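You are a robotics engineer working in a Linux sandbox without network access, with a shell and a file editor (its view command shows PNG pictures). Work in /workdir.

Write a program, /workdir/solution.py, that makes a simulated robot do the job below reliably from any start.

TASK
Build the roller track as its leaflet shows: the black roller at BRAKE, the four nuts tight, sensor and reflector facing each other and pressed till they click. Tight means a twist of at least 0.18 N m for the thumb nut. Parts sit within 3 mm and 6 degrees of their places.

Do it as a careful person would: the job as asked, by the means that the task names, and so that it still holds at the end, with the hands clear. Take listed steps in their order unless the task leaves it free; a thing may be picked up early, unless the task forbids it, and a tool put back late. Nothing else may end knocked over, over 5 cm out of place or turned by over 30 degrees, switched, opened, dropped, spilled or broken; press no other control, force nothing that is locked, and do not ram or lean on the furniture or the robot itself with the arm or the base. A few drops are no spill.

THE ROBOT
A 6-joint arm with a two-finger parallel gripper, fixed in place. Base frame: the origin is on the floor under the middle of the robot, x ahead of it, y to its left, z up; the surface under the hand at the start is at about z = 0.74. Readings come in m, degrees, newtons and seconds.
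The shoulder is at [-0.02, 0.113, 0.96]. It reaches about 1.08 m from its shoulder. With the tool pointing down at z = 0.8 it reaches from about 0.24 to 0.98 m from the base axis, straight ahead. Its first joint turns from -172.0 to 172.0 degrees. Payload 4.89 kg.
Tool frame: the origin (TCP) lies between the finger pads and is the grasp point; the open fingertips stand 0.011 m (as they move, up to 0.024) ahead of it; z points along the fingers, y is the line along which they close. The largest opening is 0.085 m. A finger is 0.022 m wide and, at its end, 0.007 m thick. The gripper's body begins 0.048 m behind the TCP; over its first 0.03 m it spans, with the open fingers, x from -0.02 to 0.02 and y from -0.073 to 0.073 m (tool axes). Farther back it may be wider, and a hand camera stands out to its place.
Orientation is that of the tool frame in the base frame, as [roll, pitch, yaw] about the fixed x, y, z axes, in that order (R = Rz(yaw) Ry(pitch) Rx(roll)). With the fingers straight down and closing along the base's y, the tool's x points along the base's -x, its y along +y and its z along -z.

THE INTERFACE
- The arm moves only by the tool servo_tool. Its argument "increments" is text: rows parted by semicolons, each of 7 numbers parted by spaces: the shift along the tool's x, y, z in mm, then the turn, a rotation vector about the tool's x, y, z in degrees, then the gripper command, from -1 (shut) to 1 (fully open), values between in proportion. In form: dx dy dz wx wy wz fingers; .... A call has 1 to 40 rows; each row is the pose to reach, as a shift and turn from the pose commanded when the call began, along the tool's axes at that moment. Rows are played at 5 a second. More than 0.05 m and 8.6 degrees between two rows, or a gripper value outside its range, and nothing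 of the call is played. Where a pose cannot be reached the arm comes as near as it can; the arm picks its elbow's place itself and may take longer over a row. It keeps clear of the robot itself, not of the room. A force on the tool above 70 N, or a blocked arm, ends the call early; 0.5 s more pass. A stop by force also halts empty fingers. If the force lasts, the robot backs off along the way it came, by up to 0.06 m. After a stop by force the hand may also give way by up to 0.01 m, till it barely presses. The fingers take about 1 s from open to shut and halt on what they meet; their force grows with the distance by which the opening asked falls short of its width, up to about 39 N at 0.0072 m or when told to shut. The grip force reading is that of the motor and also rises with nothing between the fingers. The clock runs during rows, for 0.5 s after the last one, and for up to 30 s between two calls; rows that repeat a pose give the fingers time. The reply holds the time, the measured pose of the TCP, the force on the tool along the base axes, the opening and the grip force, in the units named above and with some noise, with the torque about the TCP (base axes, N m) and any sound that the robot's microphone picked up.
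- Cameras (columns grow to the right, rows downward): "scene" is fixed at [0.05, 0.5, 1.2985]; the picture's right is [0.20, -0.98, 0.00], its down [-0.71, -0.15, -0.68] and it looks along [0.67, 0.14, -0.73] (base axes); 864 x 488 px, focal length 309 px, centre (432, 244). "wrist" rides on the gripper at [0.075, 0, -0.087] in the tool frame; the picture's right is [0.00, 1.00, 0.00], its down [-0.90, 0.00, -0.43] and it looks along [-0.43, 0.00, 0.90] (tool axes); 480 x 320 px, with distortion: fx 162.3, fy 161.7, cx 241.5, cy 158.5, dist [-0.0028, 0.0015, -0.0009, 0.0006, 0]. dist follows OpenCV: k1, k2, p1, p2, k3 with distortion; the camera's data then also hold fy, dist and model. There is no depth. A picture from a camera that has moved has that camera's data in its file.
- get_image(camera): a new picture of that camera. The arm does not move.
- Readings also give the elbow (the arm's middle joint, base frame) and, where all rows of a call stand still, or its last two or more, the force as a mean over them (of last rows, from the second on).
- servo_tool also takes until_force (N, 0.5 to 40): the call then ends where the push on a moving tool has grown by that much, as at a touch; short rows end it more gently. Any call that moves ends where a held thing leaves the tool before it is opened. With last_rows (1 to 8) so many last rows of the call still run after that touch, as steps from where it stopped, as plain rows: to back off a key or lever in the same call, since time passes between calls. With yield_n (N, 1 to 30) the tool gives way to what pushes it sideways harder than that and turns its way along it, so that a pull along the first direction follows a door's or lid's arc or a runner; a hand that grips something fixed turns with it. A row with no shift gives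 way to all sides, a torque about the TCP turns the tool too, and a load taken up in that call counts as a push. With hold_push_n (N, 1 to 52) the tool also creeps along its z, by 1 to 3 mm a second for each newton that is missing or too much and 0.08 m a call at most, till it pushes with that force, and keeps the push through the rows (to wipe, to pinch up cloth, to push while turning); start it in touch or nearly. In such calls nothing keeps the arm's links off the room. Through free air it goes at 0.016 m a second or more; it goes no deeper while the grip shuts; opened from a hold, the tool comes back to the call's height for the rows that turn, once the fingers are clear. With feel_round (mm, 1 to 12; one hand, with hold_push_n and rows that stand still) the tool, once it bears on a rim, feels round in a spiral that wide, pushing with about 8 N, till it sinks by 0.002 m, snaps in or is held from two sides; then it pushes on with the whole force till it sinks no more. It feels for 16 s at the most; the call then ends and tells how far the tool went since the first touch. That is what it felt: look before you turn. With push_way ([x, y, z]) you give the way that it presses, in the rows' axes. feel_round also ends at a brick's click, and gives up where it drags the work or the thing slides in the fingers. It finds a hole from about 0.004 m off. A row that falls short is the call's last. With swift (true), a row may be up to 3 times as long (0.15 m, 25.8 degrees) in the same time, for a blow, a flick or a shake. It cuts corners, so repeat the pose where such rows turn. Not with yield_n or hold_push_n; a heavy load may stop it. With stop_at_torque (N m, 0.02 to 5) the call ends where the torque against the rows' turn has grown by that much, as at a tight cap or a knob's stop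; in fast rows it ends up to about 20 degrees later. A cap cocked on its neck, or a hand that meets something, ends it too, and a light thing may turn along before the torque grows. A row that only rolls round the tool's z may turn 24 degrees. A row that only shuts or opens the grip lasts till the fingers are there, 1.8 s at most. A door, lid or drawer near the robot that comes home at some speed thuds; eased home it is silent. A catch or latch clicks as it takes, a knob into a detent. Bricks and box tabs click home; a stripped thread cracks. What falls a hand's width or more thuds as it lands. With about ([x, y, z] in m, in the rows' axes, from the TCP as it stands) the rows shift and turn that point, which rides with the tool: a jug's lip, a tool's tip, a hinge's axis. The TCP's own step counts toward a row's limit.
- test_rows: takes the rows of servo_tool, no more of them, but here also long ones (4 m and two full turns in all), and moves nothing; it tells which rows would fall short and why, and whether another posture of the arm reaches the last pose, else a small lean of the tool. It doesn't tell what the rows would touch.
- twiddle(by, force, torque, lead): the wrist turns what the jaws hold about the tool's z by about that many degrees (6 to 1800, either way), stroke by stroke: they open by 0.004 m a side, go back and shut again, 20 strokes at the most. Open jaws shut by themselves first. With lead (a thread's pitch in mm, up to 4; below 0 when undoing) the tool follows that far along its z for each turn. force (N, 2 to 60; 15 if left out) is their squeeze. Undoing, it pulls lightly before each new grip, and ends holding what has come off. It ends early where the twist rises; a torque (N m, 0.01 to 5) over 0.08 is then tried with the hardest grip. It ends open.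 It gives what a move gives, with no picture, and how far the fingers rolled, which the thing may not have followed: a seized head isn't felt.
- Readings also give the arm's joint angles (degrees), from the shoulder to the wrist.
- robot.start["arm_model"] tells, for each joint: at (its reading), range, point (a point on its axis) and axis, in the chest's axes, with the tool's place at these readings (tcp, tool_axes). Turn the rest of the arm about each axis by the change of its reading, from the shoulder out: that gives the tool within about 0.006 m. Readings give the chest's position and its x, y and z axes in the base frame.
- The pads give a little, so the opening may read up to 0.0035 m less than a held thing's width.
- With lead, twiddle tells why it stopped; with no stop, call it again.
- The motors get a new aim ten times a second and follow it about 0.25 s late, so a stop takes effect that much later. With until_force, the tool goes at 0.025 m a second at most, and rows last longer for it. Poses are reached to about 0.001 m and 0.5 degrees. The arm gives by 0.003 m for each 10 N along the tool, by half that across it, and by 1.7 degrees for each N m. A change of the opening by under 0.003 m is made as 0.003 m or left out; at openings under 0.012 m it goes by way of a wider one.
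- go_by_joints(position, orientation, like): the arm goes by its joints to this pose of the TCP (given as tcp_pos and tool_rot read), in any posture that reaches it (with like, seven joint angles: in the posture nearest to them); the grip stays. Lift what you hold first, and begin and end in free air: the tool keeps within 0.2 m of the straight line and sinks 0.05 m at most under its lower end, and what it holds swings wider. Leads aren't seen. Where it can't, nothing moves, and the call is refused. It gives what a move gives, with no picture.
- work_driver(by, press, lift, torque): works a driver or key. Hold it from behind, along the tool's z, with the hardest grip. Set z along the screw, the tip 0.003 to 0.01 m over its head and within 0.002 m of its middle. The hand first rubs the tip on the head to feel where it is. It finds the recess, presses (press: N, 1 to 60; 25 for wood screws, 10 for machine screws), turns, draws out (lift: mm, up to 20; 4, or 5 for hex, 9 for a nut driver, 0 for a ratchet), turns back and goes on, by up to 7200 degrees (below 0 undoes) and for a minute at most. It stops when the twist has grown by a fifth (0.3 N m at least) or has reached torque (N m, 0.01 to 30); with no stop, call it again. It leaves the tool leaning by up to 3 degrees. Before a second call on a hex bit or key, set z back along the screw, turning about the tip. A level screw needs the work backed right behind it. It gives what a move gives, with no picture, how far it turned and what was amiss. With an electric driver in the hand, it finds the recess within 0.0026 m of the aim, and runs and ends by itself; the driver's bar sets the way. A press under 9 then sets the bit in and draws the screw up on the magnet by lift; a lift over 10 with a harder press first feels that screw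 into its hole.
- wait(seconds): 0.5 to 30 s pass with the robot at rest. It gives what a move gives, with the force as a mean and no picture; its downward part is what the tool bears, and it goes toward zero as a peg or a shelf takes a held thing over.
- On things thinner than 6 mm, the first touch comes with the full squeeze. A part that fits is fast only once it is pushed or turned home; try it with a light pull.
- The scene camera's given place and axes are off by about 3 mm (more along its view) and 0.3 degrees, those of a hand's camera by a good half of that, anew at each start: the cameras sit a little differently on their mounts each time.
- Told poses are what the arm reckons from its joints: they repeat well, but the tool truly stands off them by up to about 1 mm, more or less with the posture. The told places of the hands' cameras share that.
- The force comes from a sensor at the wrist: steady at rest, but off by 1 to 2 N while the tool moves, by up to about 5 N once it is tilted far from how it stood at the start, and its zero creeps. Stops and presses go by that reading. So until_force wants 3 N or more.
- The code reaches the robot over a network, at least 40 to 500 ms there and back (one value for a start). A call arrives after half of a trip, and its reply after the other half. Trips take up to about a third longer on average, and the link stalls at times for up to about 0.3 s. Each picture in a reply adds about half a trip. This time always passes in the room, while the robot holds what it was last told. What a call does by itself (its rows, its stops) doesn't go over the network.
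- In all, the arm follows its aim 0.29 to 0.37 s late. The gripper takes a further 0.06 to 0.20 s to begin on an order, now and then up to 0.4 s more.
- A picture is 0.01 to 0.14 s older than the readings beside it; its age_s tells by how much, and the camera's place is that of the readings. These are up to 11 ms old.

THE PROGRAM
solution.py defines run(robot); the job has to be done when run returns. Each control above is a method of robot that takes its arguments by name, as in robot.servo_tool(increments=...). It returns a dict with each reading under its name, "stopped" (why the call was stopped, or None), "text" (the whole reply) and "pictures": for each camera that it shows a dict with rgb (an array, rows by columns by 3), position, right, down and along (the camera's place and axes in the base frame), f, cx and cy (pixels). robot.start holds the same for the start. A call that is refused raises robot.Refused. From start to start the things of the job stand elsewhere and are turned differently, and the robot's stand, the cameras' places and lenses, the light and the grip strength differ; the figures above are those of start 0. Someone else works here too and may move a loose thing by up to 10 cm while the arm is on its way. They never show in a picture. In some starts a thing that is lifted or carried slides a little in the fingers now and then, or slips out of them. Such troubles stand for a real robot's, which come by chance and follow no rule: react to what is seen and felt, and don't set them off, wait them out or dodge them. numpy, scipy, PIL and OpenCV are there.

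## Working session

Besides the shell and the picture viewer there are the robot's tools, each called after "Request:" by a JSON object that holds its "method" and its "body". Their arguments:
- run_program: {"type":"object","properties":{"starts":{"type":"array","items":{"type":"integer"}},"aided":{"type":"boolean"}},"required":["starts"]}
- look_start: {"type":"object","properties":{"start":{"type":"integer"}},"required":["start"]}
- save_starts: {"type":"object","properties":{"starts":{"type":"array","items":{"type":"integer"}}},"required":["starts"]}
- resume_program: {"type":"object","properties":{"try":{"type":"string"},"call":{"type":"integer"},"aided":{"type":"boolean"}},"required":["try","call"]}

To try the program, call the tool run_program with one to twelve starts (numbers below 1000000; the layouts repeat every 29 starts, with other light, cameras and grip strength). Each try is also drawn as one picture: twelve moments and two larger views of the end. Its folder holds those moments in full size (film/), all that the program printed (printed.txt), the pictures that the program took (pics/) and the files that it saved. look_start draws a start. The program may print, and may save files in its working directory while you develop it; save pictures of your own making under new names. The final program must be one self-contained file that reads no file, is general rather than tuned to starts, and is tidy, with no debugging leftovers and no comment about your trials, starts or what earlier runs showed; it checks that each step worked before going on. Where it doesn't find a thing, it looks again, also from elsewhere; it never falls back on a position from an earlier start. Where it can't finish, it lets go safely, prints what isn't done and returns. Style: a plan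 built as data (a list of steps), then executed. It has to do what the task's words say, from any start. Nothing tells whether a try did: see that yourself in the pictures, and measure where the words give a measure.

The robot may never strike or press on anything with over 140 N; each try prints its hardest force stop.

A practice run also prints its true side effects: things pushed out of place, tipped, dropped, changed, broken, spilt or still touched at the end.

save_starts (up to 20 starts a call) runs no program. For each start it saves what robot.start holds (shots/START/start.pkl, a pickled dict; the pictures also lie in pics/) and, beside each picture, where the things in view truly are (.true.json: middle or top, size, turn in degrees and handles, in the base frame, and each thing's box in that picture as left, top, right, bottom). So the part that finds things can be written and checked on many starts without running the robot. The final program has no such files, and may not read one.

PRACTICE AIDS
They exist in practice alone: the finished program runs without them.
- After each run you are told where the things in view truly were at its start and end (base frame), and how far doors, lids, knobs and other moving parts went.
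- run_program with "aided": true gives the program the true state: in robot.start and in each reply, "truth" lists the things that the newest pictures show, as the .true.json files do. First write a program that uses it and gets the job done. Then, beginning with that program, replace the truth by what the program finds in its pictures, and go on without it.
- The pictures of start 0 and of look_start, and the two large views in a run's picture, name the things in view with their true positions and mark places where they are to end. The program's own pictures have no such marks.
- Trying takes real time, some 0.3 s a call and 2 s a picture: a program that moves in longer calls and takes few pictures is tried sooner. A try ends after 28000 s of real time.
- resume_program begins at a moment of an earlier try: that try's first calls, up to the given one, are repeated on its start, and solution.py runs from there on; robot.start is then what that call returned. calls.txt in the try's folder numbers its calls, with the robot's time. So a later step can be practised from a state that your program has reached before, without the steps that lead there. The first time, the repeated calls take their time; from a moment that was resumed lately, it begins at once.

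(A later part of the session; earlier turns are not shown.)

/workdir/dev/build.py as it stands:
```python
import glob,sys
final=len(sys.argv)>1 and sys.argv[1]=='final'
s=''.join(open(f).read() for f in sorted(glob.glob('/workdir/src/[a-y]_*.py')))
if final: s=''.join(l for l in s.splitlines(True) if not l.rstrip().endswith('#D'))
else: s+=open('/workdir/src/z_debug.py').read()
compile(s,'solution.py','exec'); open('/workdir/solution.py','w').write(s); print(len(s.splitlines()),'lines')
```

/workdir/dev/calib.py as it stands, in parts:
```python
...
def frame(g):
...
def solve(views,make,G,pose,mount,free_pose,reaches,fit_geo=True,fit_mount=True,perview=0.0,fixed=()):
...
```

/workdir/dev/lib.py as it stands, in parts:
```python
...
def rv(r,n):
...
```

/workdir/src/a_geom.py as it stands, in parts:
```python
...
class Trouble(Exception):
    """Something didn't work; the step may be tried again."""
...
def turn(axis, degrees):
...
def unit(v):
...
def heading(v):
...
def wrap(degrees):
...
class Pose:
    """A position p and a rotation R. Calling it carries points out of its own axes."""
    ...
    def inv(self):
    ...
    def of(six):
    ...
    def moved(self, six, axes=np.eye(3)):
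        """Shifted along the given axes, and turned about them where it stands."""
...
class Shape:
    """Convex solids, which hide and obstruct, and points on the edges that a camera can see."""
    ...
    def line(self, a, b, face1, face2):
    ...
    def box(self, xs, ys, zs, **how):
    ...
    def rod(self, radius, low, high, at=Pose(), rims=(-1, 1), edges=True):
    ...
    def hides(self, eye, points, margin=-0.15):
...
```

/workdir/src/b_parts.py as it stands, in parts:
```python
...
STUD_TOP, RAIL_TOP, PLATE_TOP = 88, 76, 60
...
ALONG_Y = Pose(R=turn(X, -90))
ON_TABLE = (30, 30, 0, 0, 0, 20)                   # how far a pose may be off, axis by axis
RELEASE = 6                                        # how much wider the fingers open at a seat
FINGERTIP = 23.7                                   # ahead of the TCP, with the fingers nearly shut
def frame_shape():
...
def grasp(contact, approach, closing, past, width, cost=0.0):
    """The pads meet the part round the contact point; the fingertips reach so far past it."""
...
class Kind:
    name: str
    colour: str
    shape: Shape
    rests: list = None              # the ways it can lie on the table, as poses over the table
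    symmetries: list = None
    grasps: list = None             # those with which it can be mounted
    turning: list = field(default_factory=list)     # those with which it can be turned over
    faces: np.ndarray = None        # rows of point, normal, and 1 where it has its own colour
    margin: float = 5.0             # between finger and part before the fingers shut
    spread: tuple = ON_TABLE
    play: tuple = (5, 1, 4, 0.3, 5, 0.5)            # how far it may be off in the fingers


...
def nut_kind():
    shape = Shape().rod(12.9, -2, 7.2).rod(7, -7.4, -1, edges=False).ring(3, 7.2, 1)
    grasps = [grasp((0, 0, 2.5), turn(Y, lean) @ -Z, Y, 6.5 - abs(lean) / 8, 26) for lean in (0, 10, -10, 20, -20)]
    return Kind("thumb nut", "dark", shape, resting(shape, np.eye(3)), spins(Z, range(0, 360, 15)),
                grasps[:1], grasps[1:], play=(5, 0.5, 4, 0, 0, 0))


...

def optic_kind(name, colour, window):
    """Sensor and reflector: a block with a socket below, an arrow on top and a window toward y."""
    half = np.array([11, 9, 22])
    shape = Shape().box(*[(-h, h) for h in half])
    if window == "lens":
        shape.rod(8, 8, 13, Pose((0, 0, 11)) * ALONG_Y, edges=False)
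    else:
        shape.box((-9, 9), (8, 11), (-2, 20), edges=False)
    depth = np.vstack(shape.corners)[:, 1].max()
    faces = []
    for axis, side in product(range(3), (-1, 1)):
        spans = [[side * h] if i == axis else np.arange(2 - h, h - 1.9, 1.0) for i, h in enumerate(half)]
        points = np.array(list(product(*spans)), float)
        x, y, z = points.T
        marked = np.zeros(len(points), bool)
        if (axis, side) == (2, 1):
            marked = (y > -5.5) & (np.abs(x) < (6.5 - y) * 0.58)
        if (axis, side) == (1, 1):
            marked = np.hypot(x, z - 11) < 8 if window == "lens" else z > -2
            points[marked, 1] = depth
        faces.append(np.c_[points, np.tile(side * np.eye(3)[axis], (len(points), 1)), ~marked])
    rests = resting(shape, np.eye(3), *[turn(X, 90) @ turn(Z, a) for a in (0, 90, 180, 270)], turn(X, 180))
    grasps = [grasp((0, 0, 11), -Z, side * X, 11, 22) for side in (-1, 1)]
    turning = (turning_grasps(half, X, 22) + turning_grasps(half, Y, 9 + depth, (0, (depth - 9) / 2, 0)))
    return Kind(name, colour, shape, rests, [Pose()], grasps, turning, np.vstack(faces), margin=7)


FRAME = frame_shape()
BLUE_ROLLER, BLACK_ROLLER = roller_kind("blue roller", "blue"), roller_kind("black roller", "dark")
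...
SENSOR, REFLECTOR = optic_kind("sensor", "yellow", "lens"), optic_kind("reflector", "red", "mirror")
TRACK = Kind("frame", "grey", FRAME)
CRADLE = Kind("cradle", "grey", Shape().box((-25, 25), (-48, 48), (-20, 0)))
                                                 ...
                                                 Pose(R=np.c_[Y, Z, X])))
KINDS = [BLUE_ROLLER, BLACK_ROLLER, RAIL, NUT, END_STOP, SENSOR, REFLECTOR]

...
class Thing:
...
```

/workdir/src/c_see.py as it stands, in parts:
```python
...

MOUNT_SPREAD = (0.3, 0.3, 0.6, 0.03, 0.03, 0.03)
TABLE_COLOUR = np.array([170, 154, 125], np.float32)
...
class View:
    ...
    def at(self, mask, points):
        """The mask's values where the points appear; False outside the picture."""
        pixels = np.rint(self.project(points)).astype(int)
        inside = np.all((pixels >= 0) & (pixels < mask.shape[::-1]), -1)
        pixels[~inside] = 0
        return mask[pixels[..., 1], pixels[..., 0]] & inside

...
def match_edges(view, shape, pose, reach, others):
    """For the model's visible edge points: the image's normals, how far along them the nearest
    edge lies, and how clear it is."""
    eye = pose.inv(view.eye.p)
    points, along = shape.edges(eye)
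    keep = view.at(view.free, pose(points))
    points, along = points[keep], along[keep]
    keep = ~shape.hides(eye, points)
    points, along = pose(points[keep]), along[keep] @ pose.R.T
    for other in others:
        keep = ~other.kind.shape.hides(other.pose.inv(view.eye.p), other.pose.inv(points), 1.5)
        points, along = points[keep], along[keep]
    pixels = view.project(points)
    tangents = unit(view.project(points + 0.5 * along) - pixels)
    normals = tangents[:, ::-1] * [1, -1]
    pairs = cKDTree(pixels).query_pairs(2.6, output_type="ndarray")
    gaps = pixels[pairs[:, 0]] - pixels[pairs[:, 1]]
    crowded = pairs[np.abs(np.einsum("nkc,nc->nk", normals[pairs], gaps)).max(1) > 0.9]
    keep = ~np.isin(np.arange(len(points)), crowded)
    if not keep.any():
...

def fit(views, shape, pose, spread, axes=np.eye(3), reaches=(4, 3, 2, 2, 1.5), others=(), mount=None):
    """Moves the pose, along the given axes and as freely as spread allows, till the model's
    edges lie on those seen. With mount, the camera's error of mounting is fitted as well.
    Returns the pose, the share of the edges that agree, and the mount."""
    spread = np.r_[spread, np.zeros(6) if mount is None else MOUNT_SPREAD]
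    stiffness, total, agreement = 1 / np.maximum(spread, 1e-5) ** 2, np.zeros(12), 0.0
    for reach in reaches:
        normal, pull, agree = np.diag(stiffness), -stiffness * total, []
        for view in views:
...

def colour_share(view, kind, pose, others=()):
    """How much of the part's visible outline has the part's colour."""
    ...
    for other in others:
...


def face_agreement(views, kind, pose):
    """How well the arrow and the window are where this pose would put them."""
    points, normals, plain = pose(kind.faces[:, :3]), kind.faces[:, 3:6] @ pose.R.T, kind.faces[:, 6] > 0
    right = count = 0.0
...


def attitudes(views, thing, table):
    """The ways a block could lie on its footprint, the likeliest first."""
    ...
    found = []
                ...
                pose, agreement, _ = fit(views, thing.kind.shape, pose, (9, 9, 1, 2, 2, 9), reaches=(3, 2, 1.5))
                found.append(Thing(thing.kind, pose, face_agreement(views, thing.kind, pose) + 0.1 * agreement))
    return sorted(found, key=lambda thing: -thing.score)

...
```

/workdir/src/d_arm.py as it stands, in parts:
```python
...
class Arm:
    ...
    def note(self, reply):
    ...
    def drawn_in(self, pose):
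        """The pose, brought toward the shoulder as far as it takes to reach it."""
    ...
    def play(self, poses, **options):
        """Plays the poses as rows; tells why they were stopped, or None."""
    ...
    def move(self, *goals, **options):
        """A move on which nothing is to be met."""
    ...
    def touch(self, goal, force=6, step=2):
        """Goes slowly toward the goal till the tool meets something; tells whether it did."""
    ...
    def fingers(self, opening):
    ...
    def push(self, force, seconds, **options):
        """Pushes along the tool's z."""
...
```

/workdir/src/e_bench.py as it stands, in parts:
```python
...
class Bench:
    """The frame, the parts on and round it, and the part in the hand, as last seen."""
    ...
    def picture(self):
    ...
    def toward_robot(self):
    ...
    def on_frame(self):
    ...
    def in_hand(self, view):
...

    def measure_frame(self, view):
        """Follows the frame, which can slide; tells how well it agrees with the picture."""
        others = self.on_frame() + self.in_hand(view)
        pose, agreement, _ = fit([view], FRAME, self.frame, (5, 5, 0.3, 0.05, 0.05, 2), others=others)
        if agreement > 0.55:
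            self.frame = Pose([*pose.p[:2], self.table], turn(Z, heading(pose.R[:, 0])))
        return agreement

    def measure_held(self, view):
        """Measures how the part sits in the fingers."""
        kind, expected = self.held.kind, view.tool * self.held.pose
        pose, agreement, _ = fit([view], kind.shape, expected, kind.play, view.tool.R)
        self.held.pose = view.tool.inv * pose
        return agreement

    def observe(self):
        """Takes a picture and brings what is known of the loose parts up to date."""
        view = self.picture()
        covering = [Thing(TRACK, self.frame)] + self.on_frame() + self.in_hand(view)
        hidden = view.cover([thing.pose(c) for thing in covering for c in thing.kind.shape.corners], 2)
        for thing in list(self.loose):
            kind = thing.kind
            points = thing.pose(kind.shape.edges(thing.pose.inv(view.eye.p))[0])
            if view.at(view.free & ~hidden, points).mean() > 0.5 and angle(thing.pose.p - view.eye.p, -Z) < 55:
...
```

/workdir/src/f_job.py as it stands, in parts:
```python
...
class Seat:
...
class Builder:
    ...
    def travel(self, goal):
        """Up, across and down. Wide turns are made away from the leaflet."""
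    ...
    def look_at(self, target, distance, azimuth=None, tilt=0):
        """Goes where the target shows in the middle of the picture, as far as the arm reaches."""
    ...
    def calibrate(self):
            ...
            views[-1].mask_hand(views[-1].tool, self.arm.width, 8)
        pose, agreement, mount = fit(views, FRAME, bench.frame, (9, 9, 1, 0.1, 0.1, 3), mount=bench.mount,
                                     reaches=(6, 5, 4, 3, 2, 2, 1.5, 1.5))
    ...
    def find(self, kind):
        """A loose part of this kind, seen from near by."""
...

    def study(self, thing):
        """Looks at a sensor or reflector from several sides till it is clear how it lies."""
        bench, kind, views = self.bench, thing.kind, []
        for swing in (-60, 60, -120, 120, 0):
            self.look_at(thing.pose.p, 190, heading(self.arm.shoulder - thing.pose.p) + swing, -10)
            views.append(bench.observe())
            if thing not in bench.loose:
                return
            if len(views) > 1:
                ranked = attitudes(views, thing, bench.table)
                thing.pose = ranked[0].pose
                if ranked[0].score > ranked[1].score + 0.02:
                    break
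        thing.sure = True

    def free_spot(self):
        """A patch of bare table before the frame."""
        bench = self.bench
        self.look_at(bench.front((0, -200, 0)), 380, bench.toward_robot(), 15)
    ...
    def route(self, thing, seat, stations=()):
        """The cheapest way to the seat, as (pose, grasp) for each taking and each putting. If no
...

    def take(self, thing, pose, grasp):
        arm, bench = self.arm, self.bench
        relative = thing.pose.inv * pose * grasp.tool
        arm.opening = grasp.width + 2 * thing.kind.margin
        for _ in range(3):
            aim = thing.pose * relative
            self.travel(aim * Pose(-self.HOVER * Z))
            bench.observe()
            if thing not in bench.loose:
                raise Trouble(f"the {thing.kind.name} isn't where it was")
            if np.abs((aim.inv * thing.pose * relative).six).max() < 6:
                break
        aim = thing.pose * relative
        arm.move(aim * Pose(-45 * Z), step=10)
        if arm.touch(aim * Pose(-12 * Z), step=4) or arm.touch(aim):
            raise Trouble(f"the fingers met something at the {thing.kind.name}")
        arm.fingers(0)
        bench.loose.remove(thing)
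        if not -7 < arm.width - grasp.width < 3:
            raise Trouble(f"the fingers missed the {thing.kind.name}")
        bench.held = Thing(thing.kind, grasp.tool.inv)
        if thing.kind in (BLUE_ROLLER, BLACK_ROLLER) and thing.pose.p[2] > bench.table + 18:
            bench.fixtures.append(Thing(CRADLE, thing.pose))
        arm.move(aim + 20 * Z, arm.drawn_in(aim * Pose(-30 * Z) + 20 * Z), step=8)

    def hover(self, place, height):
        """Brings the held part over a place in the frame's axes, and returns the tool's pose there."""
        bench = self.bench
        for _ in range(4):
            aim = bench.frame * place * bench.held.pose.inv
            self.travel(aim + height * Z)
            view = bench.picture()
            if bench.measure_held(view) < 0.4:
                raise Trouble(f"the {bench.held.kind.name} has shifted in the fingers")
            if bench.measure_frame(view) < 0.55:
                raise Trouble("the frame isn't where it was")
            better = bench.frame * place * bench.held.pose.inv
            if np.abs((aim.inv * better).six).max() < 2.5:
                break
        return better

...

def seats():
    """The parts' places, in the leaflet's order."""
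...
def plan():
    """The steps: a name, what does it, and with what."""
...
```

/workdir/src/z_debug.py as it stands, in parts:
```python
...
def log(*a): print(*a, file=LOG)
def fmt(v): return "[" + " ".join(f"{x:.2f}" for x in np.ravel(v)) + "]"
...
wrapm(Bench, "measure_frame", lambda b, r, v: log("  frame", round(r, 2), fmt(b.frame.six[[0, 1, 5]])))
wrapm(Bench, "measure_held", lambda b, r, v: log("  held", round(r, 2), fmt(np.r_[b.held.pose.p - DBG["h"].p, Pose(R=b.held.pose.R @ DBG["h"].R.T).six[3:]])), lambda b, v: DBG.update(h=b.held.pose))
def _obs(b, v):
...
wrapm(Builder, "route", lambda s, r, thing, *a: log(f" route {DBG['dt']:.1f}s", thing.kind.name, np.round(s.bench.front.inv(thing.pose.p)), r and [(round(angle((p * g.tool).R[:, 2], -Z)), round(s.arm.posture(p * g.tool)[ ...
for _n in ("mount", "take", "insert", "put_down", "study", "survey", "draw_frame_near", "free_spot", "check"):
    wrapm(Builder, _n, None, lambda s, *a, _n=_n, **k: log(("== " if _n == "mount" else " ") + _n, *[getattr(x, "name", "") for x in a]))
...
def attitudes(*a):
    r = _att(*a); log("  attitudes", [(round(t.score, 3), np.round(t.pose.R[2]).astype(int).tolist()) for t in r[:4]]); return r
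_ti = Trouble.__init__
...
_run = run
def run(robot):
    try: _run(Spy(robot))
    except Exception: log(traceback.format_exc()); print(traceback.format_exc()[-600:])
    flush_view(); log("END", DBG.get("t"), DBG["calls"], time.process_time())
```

```bash
cd /workdir && python3 - <<'E'
import re
def sub(p,*pairs):
    s=open(p).read()
    for a,b in zip(pairs[::2],pairs[1::2]):
        assert a in s,(p,a); s=s.replace(a,b)
    open(p,'w').write(s)
open('/workdir/dev/ed.py','w').write('''def sub(p,*pairs):
    p='/workdir/src/'+p; s=open(p).read()
    for a,b in zip(pairs[::2],pairs[1::2]):
        assert s.count(a)>=1,(p,a); s=s.replace(a,b)
    open(p,'w').write(s)
def repl(p,start,end,new):
    p='/workdir/src/'+p; s=open(p).read(); i=s.index(start); j=s.index(end,i+len(start)) if end else len(s)
    open(p,'w').write(s[:i]+new+s[j:])
''')
E
cd dev && python3 - <<'E'
from ed import *
sub('c_see.py','(0.3, 0.3, 0.6, 0.03, 0.03, 0.03)','(0.35, 0.35, 0.7, 0.035, 0.035, 0.035)')
repl('c_see.py','def fit(','def colour_share','''def fit(views, shape, pose, spread, axes=np.eye(3), reaches=(4, 3, 2, 2, 1.5), others=(), attached=(), mount=None):
    """Moves the pose, along the given axes and as freely as spread allows, till the model's edges
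    lie on those seen. Attached things move with it; others only hide. With mount, the camera's
    error of mounting is fitted as well. Returns the pose, the share of the edges that agree
    (rare directions count more), and the mount."""
    spread = np.r_[spread, np.zeros(6) if mount is None else MOUNT_SPREAD]
    stiffness, total, agreement = 1 / np.maximum(spread, 1e-5) ** 2, np.zeros(12), 0.0
    for reach in reaches:
        normal, pull, shares = np.diag(stiffness), -stiffness * total, []
        group = [(shape, pose)] + [(thing.kind.shape, pose * thing.pose) for thing in attached]
        hiding = group + [(thing.kind.shape, thing.pose) for thing in others]
        for view in views:
            found = [match_edges(view, *member, reach, [h for h in hiding if h is not member]) for member in group]
            if not any(found):
                continue
            points, normals, offsets, clear = map(np.concatenate, zip(*filter(None, found)))
            q = view.eye.inv(points)
            lateral = normals * view.focal / q[:, 2:]
            g = np.c_[lateral, -np.sum(lateral * q[:, :2], 1) / q[:, 2]]
            world = g @ view.eye.R.T
            jacobian = np.c_[world @ axes, np.radians(np.cross(points - pose.p, world)) @ axes,
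                             -g, -np.radians(np.cross(q, g))]
            weights = clear / (1 + (offsets / max(0.45, 0.35 * reach)) ** 2)
            normal += jacobian.T @ (jacobian * weights[:, None])
            pull += jacobian.T @ (weights * offsets)
            rarity = np.sum(normals @ np.linalg.inv(normals.T @ normals + 3 * np.eye(2)) * normals, 1)
            shares.append(rarity @ ((np.abs(offsets) < 0.7) & (clear > 0.1)) / rarity.sum())
        if not shares:
            return pose, 0.0, mount
        step = np.linalg.solve(normal, pull)
        total += step
        pose, agreement = pose.moved(step[:6], axes), np.mean(shares)
        if mount is not None:
            mount = mount * Pose.of(step[6:])
            for view in views:
                view.eye = view.told * mount
    return pose, agreement, mount


def best_fit(view, shape, guesses, spread, enough, **how):
    """Fits from one guess after the other, till one agrees well enough."""
    best = None, -1
    for guess in guesses:
        pose, agreement, _ = fit([view], shape, guess, spread, **how)
        if agreement > best[1] + 0.05:
            best = pose, agreement
        if best[1] > enough:
            break
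    return best


''')
sub('c_see.py','''    for other in others:
        keep = ~other.kind.shape.hides(other.pose.inv(view.eye.p), other.pose.inv(points), 1.5)
''','''    for other, place in others:
        keep = ~other.hides(place.inv(view.eye.p), place.inv(points), 1.5)
''')
repl('c_see.py','def face_agreement','def attitudes','''def evidence(views, kind, pose):
    """The pixels that show arrow and window where this pose puts them, less those that don't."""
    points, normals, total = pose(kind.marks[:, :3]), kind.marks[:, 3:] @ pose.R.T, 0.0
    for view in views:
        sight = view.eye.p - points
        pixels = np.maximum(np.sum(unit(sight) * normals, 1) - 0.2, 0) * view.focal.prod() / np.sum(sight ** 2, 1)
        pixels *= view.at(view.free, points) & ~kind.shape.hides(pose.inv(view.eye.p), kind.marks[:, :3])
        total += pixels @ np.where(view.at(view.colours[kind.colour], points), -1, 1)
    return total


''')
sub('c_see.py','face_agreement(views, thing.kind, pose) + 0.1 * agreement','evidence(views, thing.kind, pose) + 100 * agreement')
repl('b_parts.py','def optic_kind','    rests = resting','''def optic_kind(name, colour, window):
    """Sensor and reflector: a block with a socket below, an arrow on top and a window toward y."""
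    half = np.array([11, 9, 22])
    shape = Shape().box(*[(-h, h) for h in half])
    arrow = [(-6.5, -5.6, 22), (6.5, -5.6, 22), (0, 6.2, 22)]
    for i in range(3):
        shape.line(arrow[i - 1], arrow[i], Z, Z)
    if window == "lens":
        shape.rod(8, 8, 13, Pose((0, 0, 11)) * ALONG_Y, edges=False)
    else:
        shape.box((-9, 9), (8, 11.5), (0, 20), edges=False)
    depth = np.vstack(shape.corners)[:, 1].max()
    grid = list(product(np.arange(-7.5, 8), repeat=2))
    marks = [(x, y, 22, *Z) for x, y in grid if y > -5 and abs(x) < (5 - y) * 0.55]
    marks += [(x, depth, z + 11, *Y) for x, z in grid if np.hypot(x, z) < 7]
''')
sub('b_parts.py','turning, np.vstack(faces), margin=7','turning, np.array(marks), margin=7',
'faces: np.ndarray = None        # rows of point, normal, and 1 where it has its own colour','marks: np.ndarray = None        # point and normal of each mm² that lacks its colour',
'play: tuple = (5, 1, 4, 0.3, 5, 0.5) ','play: tuple = (2, 1, 1, 0.1, 2, 0.5) ','play=(5, 0.5, 4, 0, 0, 0)','play=(2, 0.5, 0.6, 0, 0, 0)')
repl('e_bench.py','    def measure_frame','    def observe','''    def measure_frame(self, view):
        """Follows the frame, which can slide; tells how well it agrees with the picture."""
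        close_fitting = [Thing(seat.kind, pose) for seat, pose in self.mounted.items() if seat.kind not in ROLLERS]
        others = [thing for thing in self.on_frame() if thing.kind in ROLLERS] + self.in_hand(view)
        guesses = [self.frame * Pose((x, y, 0)) for x, y in product((0, -4, 4), repeat=2)]
        pose, agreement = best_fit(view, FRAME, guesses, (5, 5, 0.1, 0.02, 0.02, 0.5), 0.72,
                                   others=others, attached=close_fitting)
        if agreement > 0.55:
            self.frame = Pose([*pose.p[:2], self.table], turn(Z, heading(pose.R[:, 0])))
        return agreement

    def measure_held(self, view):
        """Measures how the part sits in the fingers, where it can slide and tip."""
        kind, pads = self.held.kind, Pose(15 * Z)
        slips = sorted(product(range(-15, 16, 5), (0, -9, 9, -18, 18) if kind.play[4] else (0,)),
                       key=lambda slip: abs(slip[0]) + abs(slip[1]) / 2)
        guesses = [view.tool * Pose(pads.p + x * X, turn(Y, tip)) * pads.inv * self.held.pose for x, tip in slips]
        pose, agreement = best_fit(view, kind.shape, guesses, kind.play, kind.clarity, axes=view.tool.R)
        self.held.pose = view.tool.inv * pose
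        self.share = colour_share(view, kind, pose)  #D
        return agreement

''')
sub('b_parts.py','''    spread: tuple = ON_TABLE
''','''    clarity: float = 0.78           # the share of its edges that shows in a good picture
    spread: tuple = ON_TABLE
''','grasps[1:], play','grasps[1:], clarity=0.6, play','KINDS = [BLUE_ROLLER, BLACK_ROLLER,','ROLLERS = [BLUE_ROLLER, BLACK_ROLLER]\nKINDS = [*ROLLERS,')
sub('f_job.py','kind.faces','kind.marks','(9, 9, 1, 0.1, 0.1, 3)','(9, 9, 0.2, 0.04, 0.04, 3)','thing.kind in (BLUE_ROLLER, BLACK_ROLLER)','thing.kind in ROLLERS')
repl('f_job.py','    def study','    def free_spot','''    def study(self, thing):
        """Looks at a sensor or reflector from several sides till it is clear how it lies."""
        arm, bench, views = self.arm, self.bench, []
        lengthwise = heading(thing.pose.R[:, 2 if abs(thing.pose.R[2, 2]) < 0.5 else 0])
        outward = heading(thing.pose.p - arm.shoulder)
        sides = [lengthwise + swing for swing in (35, 215, -35, 145) if abs(wrap(lengthwise + swing - outward)) > 32]
        arm.opening = 70
        for azimuth in sides:
            self.look_at(thing.pose.p, 185, azimuth, -18)
            views.append(bench.observe())
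            if thing not in bench.loose:
                return
            ranked = attitudes(views, thing, bench.table)
            if len(views) > 1 and ranked[0].score > ranked[1].score + 20:
                break
        thing.pose, thing.sure = ranked[0].pose, True

''')
repl('f_job.py','    def take(','def seats','''    def take(self, thing, pose, grasp):
        arm, bench, name = self.arm, self.bench, thing.kind.name
        relative = thing.pose.inv * pose * grasp.tool
        arm.opening = grasp.width + 2 * thing.kind.margin
        for _ in range(3):
            aim = thing.pose * relative
            self.travel(aim * Pose(-self.HOVER * Z))
            bench.observe()
            if thing not in bench.loose:
                raise Trouble(f"the {name} isn't where it was")
            if np.abs((aim.inv * thing.pose * relative).six).max() < 6:
                break
        aim = thing.pose * relative
        arm.move(aim * Pose(-45 * Z), step=10)
        if arm.touch(aim * Pose(-12 * Z), step=4) or arm.touch(aim):
            raise Trouble(f"the fingers met something at the {name}")
        arm.fingers(0)
        bench.loose.remove(thing)
        if not -7 < arm.width - grasp.width < 3:
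            arm.fingers(max(grasp.width, arm.width) + 2 * thing.kind.margin)
            raise Trouble(f"the fingers missed the {name}")
        bench.held, self.taken_at = Thing(thing.kind, grasp.tool.inv), aim
        if thing.kind in ROLLERS and thing.pose.p[2] > bench.table + 18:
            bench.fixtures.append(Thing(CRADLE, thing.pose))
        arm.move(aim + 20 * Z, arm.drawn_in(aim * Pose(-30 * Z) + 20 * Z), step=8)
        self.look_in_hand()

    def look_in_hand(self):
        bench = self.bench
        view = bench.picture()
        if bench.measure_held(view) < bench.held.kind.clarity - 0.2:
            raise Trouble(f"the {bench.held.kind.name} sits badly in the fingers")
        return view

    def hover(self, place, height):
        """Brings the held part over a place in the frame's axes, and returns the tool's pose there."""
        bench = self.bench
        for _ in range(4):
            aim = bench.frame * place * bench.held.pose.inv
            self.travel(aim + height * Z)
            if bench.measure_frame(self.look_in_hand()) < 0.55:
                raise Trouble("the frame isn't where it was")
            better = bench.frame * place * bench.held.pose.inv
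            if np.abs((aim.inv * better).six).max() < 2.5:
                break
        return better

    def let_go(self, opening):
        arm = self.arm
        arm.fingers(opening)
        self.bench.held = None
        arm.move(arm.pose * Pose(-25 * Z), arm.drawn_in(arm.pose * Pose(-self.HOVER * Z)), step=10)

    def put_down(self, pose):
        """Sets the held part down on the table."""
        arm, bench, kind = self.arm, self.bench, self.bench.held.kind
        self.travel(pose * bench.held.pose.inv + 25 * Z)
        self.look_in_hand()
        aim = pose * bench.held.pose.inv
        arm.move(aim + 12 * Z, step=5)
        arm.touch(aim + -8 * Z, force=4, step=1)
        self.let_go(arm.width + 2 * kind.margin)
        bench.loose.append(Thing(kind, pose))

    def insert(self, seat, place):
        arm, bench = self.arm, self.bench
        aim = self.hover(place, seat.entry + 16)
        for height in (9, 5.5, 3):
            arm.move(aim + (seat.entry + height) * Z, step=3)
        arm.touch(aim + -2 * Z, step=1.5)
        if seat.fasten:
            seat.fasten(self, seat, aim)
        elif arm.pose.p[2] > aim.p[2] + 2.5:
            arm.push(15, 1, feel_round=4, push_way=list(-arm.pose.R[2]))
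            arm.touch(arm.pose + (aim.p[2] - 2 - arm.pose.p[2]) * Z, step=1.5)
            if arm.pose.p[2] > aim.p[2] + 2.5:
                raise Trouble(f"the {seat.kind.name} doesn't go home")
        self.let_go(arm.width + RELEASE)
        bench.mounted[seat] = place

    def screw(self, seat, aim):
        arm, bench = self.arm, self.bench
        arm.push(8, 1, feel_round=3)
        arm.note(self.robot.twiddle(by=420, force=15, torque=0.27, lead=1))
        arm.opening, bench.held = arm.width, None
        arm.touch(Pose([*arm.pose.p[:2], bench.table + RAIL_TOP + 3.5 + FINGERTIP], arm.pose.R))
        for _ in range(4):
            if arm.note(self.robot.twiddle(by=1800, force=15, torque=0.27, lead=1)):
                break

    def press(self, seat, aim):
        arm = self.arm
        for force in (15, 25, 35, 45):
            arm.push(force, 2)
            if "click" in arm.reply["text"]:
                break

    def check(self, seat):
        bench = self.bench
        view = bench.picture()
        bench.measure_frame(view)
        place = bench.frame * bench.mounted[seat]
        others = [Thing(TRACK, bench.frame)] + bench.on_frame()[:-1]
        pose, agreement, _ = fit([view], seat.kind.shape, place, (2, 2, 1, 0.3, 0.3, 1), bench.frame.R, others=others)
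        log("  checked", round(agreement, 2), round(colour_share(view, seat.kind, pose), 2), fmt(bench.frame.R.T @ (pose.p - place.p)))  #D

    def mount(self, seat):
        bench = self.bench
        for _ in range(5):
            thing = self.find(seat.kind)
            chain = self.route(thing, seat)
            if chain is None:
                spot = self.free_spot()
                stations = [Pose(spot, turn(Z, yaw)) * rest for rest in seat.kind.rests for yaw in range(0, 360, 30)]
                chain = self.route(thing, seat, stations)
            if chain is None:
                break
            place = bench.frame.inv * chain[1][0]
            self.take(thing, *chain[0])
            if len(chain) == 2:
                self.insert(seat, place)
                return self.check(seat)
            self.put_down(chain[1][0])
        raise Trouble(f"the {seat.kind.name} can't be got at")

    def recover(self):
        """Backs off, takes a held part back to where it lay, and looks round."""
        arm, bench = self.arm, self.bench
        if bench.held and arm.width < 5:
            bench.held = None
        if bench.held is None:
            arm.fingers(max(arm.opening, arm.width + RELEASE))
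        arm.move(arm.drawn_in(arm.pose + 50 * Z if bench.held else arm.pose * Pose(-self.HOVER * Z)), step=8)
        if bench.held:
            self.travel(self.taken_at + 35 * Z)
            arm.touch(self.taken_at, force=4, step=1.5)
            self.let_go(arm.width + 2 * bench.held.kind.margin)
        if bench.frame is not None:
            arm.opening = 85
            self.look_at(np.r_[arm.pose.p[:2], bench.table], 330)
            bench.observe()

    def withdraw(self):
        self.arm.opening = 85
        self.look_at(self.bench.front((0, -60, 45)), 380, self.bench.toward_robot())
        self.bench.picture()


''')
repl('f_job.py','def run(robot)',None,'''def run(robot):
    builder, steps = Builder(robot), plan()
    for i, (name, action, *arguments) in enumerate(steps):
        for attempt in range(5):
            try:
                if attempt:
                    builder.recover()
                action(builder, *arguments)
                break
            except Trouble as trouble:
                print(f"{name}: {trouble}"[:90])
        else:
            print("Not done:", ", ".join(step[0] for step in steps[i:])[:60])
            return
''')
sub('z_debug.py','log("  held", round(r, 2),','log("  held", round(r, 2), round(b.share, 2),','(round(t.score, 3), np.round','(round(t.score), np.round','"free_spot", "check")','"free_spot", "check", "recover")')
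E
python3 build.py; cat > t7.py <<'E'
from lib import *
from types import SimpleNamespace as NS
run='009_start0'
def bench(v):
    b=Bench.__new__(Bench); b.frame=v.things[0].pose; b.table=v.table; th=v.things[1:]
    b.held=Thing(th[-1].kind,v.tool.inv*th[-1].pose) if v.held else None
    b.mounted={Seat('',t.kind,None,0):b.frame.inv*t.pose for t in (th[:-1] if v.held else th) if t.pose.p[2]>v.table+40}
    return b
if __name__=='__main__':
  for n in (29,143,175,251,258,279,297):
    v=rv(run,n); b=bench(v); t=time.time(); F=b.frame
    a=b.measure_frame(v); print(n,round(a,2),(F.inv*b.frame).six,round(time.time()-t,2),end=' ')
    if b.held: h=b.held.pose; a=b.measure_held(v); print(round(a,2),round(b.share,2),b.held.pose.p-h.p,round(time.time()-t,2),end='')
    print()
  for ns in ((260,),(262,),(260,262),(260,262,264,266),(286,),(288,),(286,288)):
    vs=[rv(run,n) for n in ns]; t=[t for t in vs[-1].things if t.kind is REFLECTOR][0]
    print(ns,[(round(x.score),np.round(x.pose.R[2]).astype(int).tolist()) for x in attitudes(vs,t,vs[0].table)[:4]])
E
python3 t7.py
```

```text
1315 lines
29 0.91 [0.04 0.03 0.   0.   0.   0.  ] 0.05 0.8 0.96 [ 0.   -0.03 -0.15] 0.06
143 0.93 [-0.    0.05  0.    0.    0.    0.  ] 0.05 1.0 0.9 [ 0.   -0.   -0.04] 0.05
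175 0.96 [-0.04  0.26  0.    0.    0.   -0.05] 0.08 0.71 0.91 [-0.03 -0.17  0.03] 0.08
251 0.85 [ 0.11  0.37  0.    0.    0.   -0.13] 0.12 0.96 0.96 [-0.05  0.    0.05] 0.12
258 0.86 [ 0.02 -0.09  0.    0.    0.    0.04] 0.15 
279 0.76 [ 0.13 -0.14  0.    0.    0.   -0.03] 0.08 0.81 0.63 [-0.19 -0.44  0.3 ] 0.08
297 0.78 [0.55 2.4  0.   0.   0.   0.53] 0.41 0.93 0.53 [-0.15 -0.12  0.01] 0.42
(260,) [(92, [0, -1, 0]), (89, [0, -1, 0]), (78, [-1, 0, 0]), (77, [1, 0, 0])]
(262,) [(93, [0, -1, 0]), (92, [0, -1, 0]), (63, [1, 0, 0]), (58, [-1, 0, 0])]
(260, 262) [(94, [0, -1, 0]), (93, [0, -1, 0]), (62, [1, 0, 0]), (49, [1, 0, 0])]
(260, 262, 264, 266) [(91, [0, -1, 0]), (90, [0, -1, 0]), (57, [1, 0, 0]), (16, [-1, 0, 0])]
(286,) [(138, [0, 0, 1]), (100, [0, 0, -1]), (82, [0, 0, -1]), (81, [0, 0, 1])]
(288,) [(96, [0, 0, -1]), (90, [0, 0, -1]), (83, [0, 0, 1]), (75, [0, 0, 1])]
(286, 288) [(112, [0, 0, 1]), (83, [0, 0, -1]), (59, [0, 0, 1]), (57, [0, 0, -1])]
```

```bash
cd /workdir/dev && python3 - <<'E'
from ed import *
repl('c_see.py','def evidence','def attitudes','''def evidence(views, kind, pose):
    """The pixels that show arrow, window and seam where this pose puts them, less those that don't."""
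    total = 0.0
    for view, marks in product(views, (kind.marks, SEAM)):
        points = pose(marks[:, :3])
        sight = view.eye.p - points
        facing = np.sum(unit(sight) * (marks[:, 3:] @ pose.R.T), 1)
        pixels = np.maximum(facing - 0.2, 0) * view.focal.prod() / np.sum(sight ** 2, 1)
        pixels *= view.at(view.free, points) & ~kind.shape.hides(pose.inv(view.eye.p), marks[:, :3])
        if marks is SEAM:
            red = np.array([view.at(view.rgb[..., 0], points + z * pose.R[:, 2]) for z in (-3, -0.6, 0.6, 3)]) + 5
            total += 2 * pixels @ np.clip(12 * (1 - red[1:3].min(0) / red[::3].min(0)), -1, 1)
        else:
            total += pixels @ np.where(view.at(view.colours[kind.colour], points), -1, 1)
    return total


''')
sub('c_see.py','''        """The mask's values where the points appear; False outside the picture."""''','''        """The mask's values where the points appear; nought outside the picture."""''','''pixels[..., 0]] & inside''','''pixels[..., 0]] * inside''')
sub('b_parts.py','''FRAME = frame_shape()''','''SEAM = np.array([(*side * half * axis + along * np.cross(Z, axis) - 6 * Z, *side * axis)
                 for axis, half in ((X, 11), (Y, 9)) for side in (-1, 1) for along in range(-7, 8)])
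FRAME = frame_shape()''')
E
python3 build.py; python3 t7.py | tail -7
```

```text
1323 lines
(260,) [(101, [0, -1, 0]), (92, [0, -1, 0]), (92, [-1, 0, 0]), (77, [1, 0, 0])]
(262,) [(107, [0, -1, 0]), (91, [0, -1, 0]), (75, [1, 0, 0]), (55, [-1, 0, 0])]
(260, 262) [(119, [0, -1, 0]), (90, [0, -1, 0]), (90, [1, 0, 0]), (67, [-1, 0, 0])]
(260, 262, 264, 266) [(139, [0, -1, 0]), (102, [1, 0, 0]), (85, [0, -1, 0]), (60, [-1, 0, 0])]
(286,) [(136, [0, 0, 1]), (99, [0, 0, -1]), (80, [0, 0, -1]), (80, [0, 0, 1])]
(288,) [(95, [0, 0, -1]), (89, [0, 0, -1]), (81, [0, 0, 1]), (73, [0, 0, 1])]
(286, 288) [(107, [0, 0, 1]), (81, [0, 0, -1]), (55, [0, 0, -1]), (53, [0, 0, 1])]
```

Request:
{"method": "run_program", "body": {"starts": [0,1,2,3,4,5], "aided": true}}

```text
start 0: the program ran to its end; ended at 1572 s after 435 calls; force stops 0; side effects: none; picture: runs/010_start0/film.png
truly, at the start (base frame, m): track frame middle [0.537, 0.594, 0.784], turned -45.0 degrees; black brake roller middle [0.337, 0.845, 0.761], turned -32.0 degrees; blue roller middle [0.235, 0.909, 0.761], turned -32.0 degrees; blue roller middle [0.286, 0.877, 0.761], turned -32.0 degrees; blue roller middle [0.388, 0.813, 0.761], turned -32.0 degrees; blue roller middle [0.722, 0.424, 0.761], turned -40.0 degrees; blue roller middle [0.769, 0.386, 0.761], turned -40.0 degrees; blue roller middle [0.815, 0.347, 0.761], turned -40.0 degrees; guide rail middle [0.375, 0.417, 0.748], turned -43.0 degrees; guide rail middle [0.456, 0.478, 0.748], turned -42.0 degrees; end stop middle [0.603, 0.167, 0.758], turned -47.0 degrees; thumb nut middle [0.179, 0.547, 0.747], turned -147.0 degrees; thumb nut middle [0.631, 0.126, 0.747], turned 108.0 degrees; thumb nut middle [0.31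, 0.631, 0.747], turned -115.0 degrees; thumb nut middle [0.735, 0.276, 0.747], turned 18.0 degrees; light sensor middle [0.584, 0.337, 0.751], turned -131.0 degrees
truly, at the end (base frame, m): track frame middle [0.536, 0.594, 0.784], turned -46.0 degrees; black brake roller middle [0.434, 0.697, 0.787], turned -45.0 degrees; blue roller middle [0.626, 0.501, 0.787], turned -46.0 degrees; blue roller middle [0.594, 0.534, 0.787], turned -46.0 degrees; blue roller middle [0.466, 0.665, 0.787], turned -45.0 degrees; blue roller middle [0.53, 0.599, 0.787], turned -46.0 degrees; blue roller middle [0.498, 0.632, 0.787], turned -45.0 degrees; blue roller middle [0.562, 0.566, 0.787], turned -46.0 degrees; guide rail middle [0.487, 0.557, 0.808], turned -46.0 degrees; guide rail middle [0.573, 0.641, 0.808], turned -46.0 degrees; end stop middle [0.654, 0.474, 0.802], turned -46.0 degrees; thumb nut middle [0.493, 0.723, 0.823], turned -172.0 degrees; thumb nut middle [0.654, 0.559, 0.823], turned 120.0 degrees; thumb nut middle [0.407, 0.639, 0.823], turned -128.0 degrees; thumb nut middle [0.568, 0.475, 0.823], turned 20.0 degrees; light sensor middle [0.584, 0.337, 0.751], turned -131.0 degrees
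guide rail 2: the fingers met something at the guide rail
reflector: the reflector isn't where it was
reflector: the reflector isn't where it was
reflector: the reflector isn't where it was
reflector: the reflector isn't where it was
reflector: the reflector isn't where it was
Not done: reflector, sensor, clear the hand

start 1: the program ran to its end; ended at 171 s after 88 calls; force stops 0; side effects: none; picture: runs/010_start1/film.png
truly, at the start (base frame, m): track frame middle [0.576, 0.683, 0.784], turned -47.0 degrees; black brake roller middle [0.268, 0.886, 0.761], turned -7.0 degrees; blue roller middle [0.149, 0.9, 0.761], turned -7.0 degrees; blue roller middle [0.209, 0.893, 0.761], turned -7.0 degrees; blue roller middle [0.328, 0.879, 0.761], turned -7.0 degrees; blue roller middle [0.813, 0.538, 0.761], turned -42.0 degrees; blue roller middle [0.857, 0.498, 0.761], turned -42.0 degrees; blue roller middle [0.902, 0.458, 0.761], turned -42.0 degrees; guide rail middle [0.4, 0.513, 0.748], turned -44.0 degrees; guide rail middle [0.464, 0.542, 0.748], turned 128.0 degrees; end stop middle [0.524, 0.356, 0.758], turned -66.0 degrees; thumb nut middle [0.28, 0.705, 0.747], turned -65.0 degrees; thumb nut middle [0.644, 0.349, 0.747], turned -66.0 degrees; thumb nut middle [0.244, 0.646, 0.747], turned 127.0 degrees; thumb nut middle [0.77, 0.354, 0.747], turned 84.0 degrees; light sensor middle [0.694, 0.396, 0.751], turned 25.0 degrees
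truly, at the end (base frame, m): track frame middle [0.553, 0.652, 0.784], turned -46.0 degrees; black brake roller middle [0.452, 0.757, 0.787], turned -46.0 degrees; blue roller middle [0.149, 0.9, 0.761], turned -7.0 degrees; blue roller middle [0.209, 0.893, 0.761], turned -7.0 degrees; blue roller middle [0.328, 0.879, 0.761], turned -7.0 degrees; blue roller middle [0.814, 0.538, 0.761], turned -42.0 degrees; blue roller middle [0.858, 0.498, 0.761], turned -42.0 degrees; blue roller middle [0.902, 0.458, 0.761], turned -42.0 degrees; guide rail middle [0.4, 0.513, 0.748], turned -44.0 degrees; guide rail middle [0.464, 0.542, 0.748], turned 128.0 degrees; end stop middle [0.524, 0.356, 0.758], turned -66.0 degrees; thumb nut middle [0.28, 0.705, 0.747], turned -65.0 degrees; thumb nut middle [0.644, 0.349, 0.747], turned -66.0 degrees; thumb nut middle [0.244, 0.646, 0.747], turned 127.0 degrees; thumb nut middle [0.77, 0.354, 0.747], turned 84.0 degrees; light sensor middle [0.694, 0.396, 0.751], turned 25.0 degrees
blue roller 1: the blue roller doesn't go home
blue roller 1: the blue roller can't be got at
blue roller 1: the blue roller can't be got at
blue roller 1: the blue roller can't be got at
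blue roller 1: the blue roller can't be got at
Not done: blue roller 1, blue roller 2, blue roller 3, blue roller 4,

start 2: the program ran to its end; ended at 2156 s after 666 calls; force stops 0; side effects: none; picture: runs/010_start2/film.png
truly, at the start (base frame, m): track frame middle [0.659, 0.539, 0.784], turned 135.0 degrees; black brake roller middle [0.42, 0.749, 0.761], turned -38.0 degrees; blue roller middle [0.325, 0.823, 0.761], turned -38.0 degrees; blue roller middle [0.373, 0.786, 0.761], turned -38.0 degrees; blue roller middle [0.467, 0.712, 0.761], turned -38.0 degrees; blue roller middle [0.838, 0.332, 0.761], turned -35.0 degrees; blue roller middle [0.887, 0.297, 0.761], turned -35.0 degrees; blue roller middle [0.936, 0.263, 0.761], turned -35.0 degrees; guide rail middle [0.484, 0.366, 0.748], turned -43.0 degrees; guide rail middle [0.521, 0.461, 0.748], turned -47.0 degrees; end stop middle [0.744, 0.252, 0.758], turned 103.0 degrees; thumb nut middle [0.271, 0.514, 0.747], turned -89.0 degrees; thumb nut middle [0.697, 0.135, 0.747], turned 27.0 degrees; thumb nut middle [0.333, 0.564, 0.747], turned -11.0 degrees; thumb nut middle [0.925, 0.149, 0.747], turned 7.0 degrees; light sensor middle [0.655, 0.283, 0.751], turned -104.0 degrees
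truly, at the end (base frame, m): track frame middle [0.653, 0.535, 0.784], turned 137.0 degrees; black brake roller middle [0.759, 0.436, 0.787], turned -43.0 degrees; blue roller middle [0.559, 0.624, 0.787], turned -43.0 degrees; blue roller middle [0.593, 0.593, 0.787], turned -43.0 degrees; blue roller middle [0.693, 0.499, 0.787], turned -43.0 degrees; blue roller middle [0.726, 0.467, 0.787], turned -43.0 degrees; blue roller middle [0.66, 0.531, 0.787], turned -43.0 degrees; blue roller middle [0.626, 0.561, 0.787], turned -44.0 degrees; guide rail middle [0.7, 0.573, 0.808], turned -44.0 degrees; guide rail middle [0.618, 0.486, 0.808], turned -43.0 degrees; end stop middle [0.532, 0.651, 0.802], turned 136.0 degrees; thumb nut middle [0.617, 0.653, 0.823], turned 41.0 degrees; thumb nut middle [0.784, 0.495, 0.823], turned -56.0 degrees; thumb nut middle [0.534, 0.565, 0.823], turned 33.0 degrees; light sensor middle [0.655, 0.283, 0.751], turned -104.0 degrees; reflector middle [0.42, 0.44, 0.751], turned 21.0 degrees
guide rail 2: the guide rail sits badly in the fingers
reflector: the reflector can't be got at
reflector: stopped in row 6: the held thing left the tool; the commanded pose is now the m
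reflector: stopped in row 6: the held thing left the tool; the commanded pose is now the m
reflector: the reflector can't be got at
reflector: the reflector can't be got at
Not done: reflector, sensor, clear the hand

start 3: the program ran to its end; ended at 191 s after 102 calls; force stops 0; side effects: none; picture: runs/010_start3/film.png
truly, at the start (base frame, m): track frame middle [0.604, 0.46, 0.784], turned 129.0 degrees; black brake roller middle [0.385, 0.729, 0.761], turned -40.0 degrees; blue roller middle [0.292, 0.806, 0.761], turned -40.0 degrees; blue roller middle [0.338, 0.768, 0.761], turned -40.0 degrees; blue roller middle [0.431, 0.691, 0.761], turned -40.0 degrees; blue roller middle [0.8, 0.312, 0.761], turned -49.0 degrees; blue roller middle [0.839, 0.267, 0.761], turned -49.0 degrees; blue roller middle [0.878, 0.221, 0.761], turned -49.0 degrees; guide rail middle [0.475, 0.323, 0.748], turned -44.0 degrees; guide rail middle [0.491, 0.357, 0.748], turned -46.0 degrees; end stop middle [0.985, 0.136, 0.758], turned 76.0 degrees; thumb nut middle [0.252, 0.534, 0.747], turned 144.0 degrees; thumb nut middle [0.717, 0.042, 0.747], turned 135.0 degrees; thumb nut middle [0.324, 0.54, 0.747], turned 142.0 degrees; thumb nut middle [0.679, 0.105, 0.747], turned -152.0 degrees; light sensor middle [0.643, 0.184, 0.751], turned 91.0 degrees
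truly, at the end (base frame, m): track frame middle [0.604, 0.46, 0.784], turned 129.0 degrees; black brake roller middle [0.697, 0.347, 0.787], turned -51.0 degrees; blue roller middle [0.292, 0.806, 0.761], turned -40.0 degrees; blue roller middle [0.338, 0.768, 0.761], turned -40.0 degrees; blue roller middle [0.431, 0.691, 0.761], turned -40.0 degrees; blue roller middle [0.668, 0.382, 0.787], turned -51.0 degrees; blue roller middle [0.839, 0.268, 0.761], turned -49.0 degrees; blue roller middle [0.639, 0.418, 0.787], turned -51.0 degrees; guide rail middle [0.475, 0.323, 0.748], turned -44.0 degrees; guide rail middle [0.491, 0.357, 0.748], turned -46.0 degrees; end stop middle [0.985, 0.136, 0.758], turned 76.0 degrees; thumb nut middle [0.252, 0.534, 0.747], turned 144.0 degrees; thumb nut middle [0.717, 0.042, 0.747], turned 135.0 degrees; thumb nut middle [0.324, 0.54, 0.747], turned 142.0 degrees; thumb nut middle [0.679, 0.105, 0.747], turned -152.0 degrees; light sensor middle [0.643, 0.184, 0.751], turned 91.0 degrees
blue roller 3: stopped in row 7: the held thing left the tool; the commanded pose is now t
blue roller 3: the blue roller can't be got at
blue roller 3: the blue roller can't be got at
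blue roller 3: the blue roller can't be got at
blue roller 3: the blue roller can't be got at
Not done: blue roller 3, blue roller 4, blue roller 5, blue roller 6,

start 4: the program ran to its end; ended at 224 s after 105 calls; force stops 0; side effects: none; picture: runs/010_start4/film.png
truly, at the start (base frame, m): track frame middle [0.704, 0.518, 0.784], turned -48.0 degrees; black brake roller middle [0.501, 0.755, 0.761], turned -32.0 degrees; blue roller middle [0.4, 0.819, 0.761], turned -32.0 degrees; blue roller middle [0.451, 0.787, 0.761], turned -32.0 degrees; blue roller middle [0.552, 0.722, 0.761], turned -32.0 degrees; blue roller middle [0.931, 0.384, 0.761], turned -48.0 degrees; blue roller middle [0.971, 0.34, 0.761], turned -48.0 degrees; blue roller middle [1.011, 0.296, 0.761], turned -48.0 degrees; guide rail middle [0.511, 0.389, 0.748], turned -43.0 degrees; guide rail middle [0.503, 0.479, 0.748], turned -45.0 degrees; end stop middle [0.808, 0.033, 0.758], turned 37.0 degrees; thumb nut middle [0.359, 0.524, 0.747], turned -66.0 degrees; thumb nut middle [0.859, 0.124, 0.747], turned -107.0 degrees; thumb nut middle [0.403, 0.68, 0.747], turned 172.0 degrees; thumb nut middle [0.765, 0.161, 0.747], turned 3.0 degrees; light sensor middle [0.743, 0.266, 0.751], turned -175.0 degrees
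truly, at the end (base frame, m): track frame middle [0.693, 0.51, 0.784], turned -48.0 degrees; black brake roller middle [0.594, 0.618, 0.787], turned -48.0 degrees; blue roller middle [0.4, 0.819, 0.761], turned -32.0 degrees; blue roller middle [0.45, 0.787, 0.761], turned -32.0 degrees; blue roller middle [0.552, 0.722, 0.761], turned -32.0 degrees; blue roller middle [0.625, 0.583, 0.787], turned -48.0 degrees; blue roller middle [0.971, 0.34, 0.761], turned -48.0 degrees; blue roller middle [1.011, 0.296, 0.761], turned -48.0 degrees; guide rail middle [0.511, 0.389, 0.748], turned -43.0 degrees; guide rail middle [0.503, 0.479, 0.748], turned -45.0 degrees; end stop middle [0.808, 0.033, 0.758], turned 37.0 degrees; thumb nut middle [0.359, 0.524, 0.747], turned -66.0 degrees; thumb nut middle [0.859, 0.124, 0.747], turned -107.0 degrees; thumb nut middle [0.403, 0.68, 0.747], turned 172.0 degrees; thumb nut middle [0.765, 0.161, 0.747], turned 3.0 degrees; light sensor middle [0.743, 0.266, 0.751], turned -175.0 degrees
blue roller 2: the blue roller doesn't go home
blue roller 2: the blue roller can't be got at
blue roller 2: the blue roller can't be got at
blue roller 2: the blue roller can't be got at
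blue roller 2: the blue roller can't be got at
Not done: blue roller 2, blue roller 3, blue roller 4, blue roller 5,

start 5: the program ran to its end; ended at 341 s after 175 calls; force stops 0; side effects: none; picture: runs/010_start5/film.png
truly, at the start (base frame, m): track frame middle [0.569, 0.521, 0.784], turned -44.0 degrees; black brake roller middle [0.253, 0.738, 0.761], turned -53.0 degrees; blue roller middle [0.181, 0.834, 0.761], turned -53.0 degrees; blue roller middle [0.217, 0.786, 0.761], turned -53.0 degrees; blue roller middle [0.289, 0.69, 0.761], turned -53.0 degrees; blue roller middle [0.833, 0.412, 0.761], turned -67.0 degrees; blue roller middle [0.856, 0.357, 0.761], turned -67.0 degrees; blue roller middle [0.879, 0.302, 0.761], turned -67.0 degrees; guide rail middle [0.448, 0.327, 0.748], turned 135.0 degrees; guide rail middle [0.445, 0.428, 0.748], turned -43.0 degrees; end stop middle [0.675, 0.135, 0.758], turned -52.0 degrees; thumb nut middle [0.27, 0.553, 0.747], turned 18.0 degrees; thumb nut middle [0.857, 0.117, 0.747], turned 29.0 degrees; thumb nut middle [0.365, 0.672, 0.747], turned 130.0 degrees; thumb nut middle [0.752, 0.276, 0.747], turned -97.0 degrees; light sensor middle [0.588, 0.262, 0.751], turned 43.0 degrees
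truly, at the end (base frame, m): track frame middle [0.568, 0.521, 0.784], turned -45.0 degrees; black brake roller middle [0.464, 0.623, 0.787], turned -45.0 degrees; blue roller middle [0.182, 0.834, 0.761], turned -53.0 degrees; blue roller middle [0.628, 0.462, 0.787], turned -44.0 degrees; blue roller middle [0.596, 0.495, 0.787], turned -45.0 degrees; blue roller middle [0.497, 0.591, 0.787], turned -45.0 degrees; blue roller middle [0.53, 0.559, 0.787], turned -45.0 degrees; blue roller middle [0.563, 0.527, 0.787], turned -45.0 degrees; guide rail middle [0.448, 0.327, 0.748], turned 135.0 degrees; guide rail middle [0.445, 0.428, 0.748], turned -43.0 degrees; end stop middle [0.675, 0.135, 0.758], turned -52.0 degrees; thumb nut middle [0.27, 0.553, 0.747], turned 18.0 degrees; thumb nut middle [0.857, 0.117, 0.747], turned 29.0 degrees; thumb nut middle [0.365, 0.672, 0.747], turned 130.0 degrees; thumb nut middle [0.752, 0.276, 0.747], turned -97.0 degrees; light sensor middle [0.588, 0.262, 0.751], turned 43.0 degrees
blue roller 4: the blue roller isn't where it was
blue roller 6: the blue roller doesn't go home
blue roller 6: the blue roller can't be got at
blue roller 6: the blue roller can't be got at
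blue roller 6: the blue roller can't be got at
blue roller 6: the blue roller can't be got at
Not done: blue roller 6, guide rail 1, guide rail 2, thumb nut 1, thum
```

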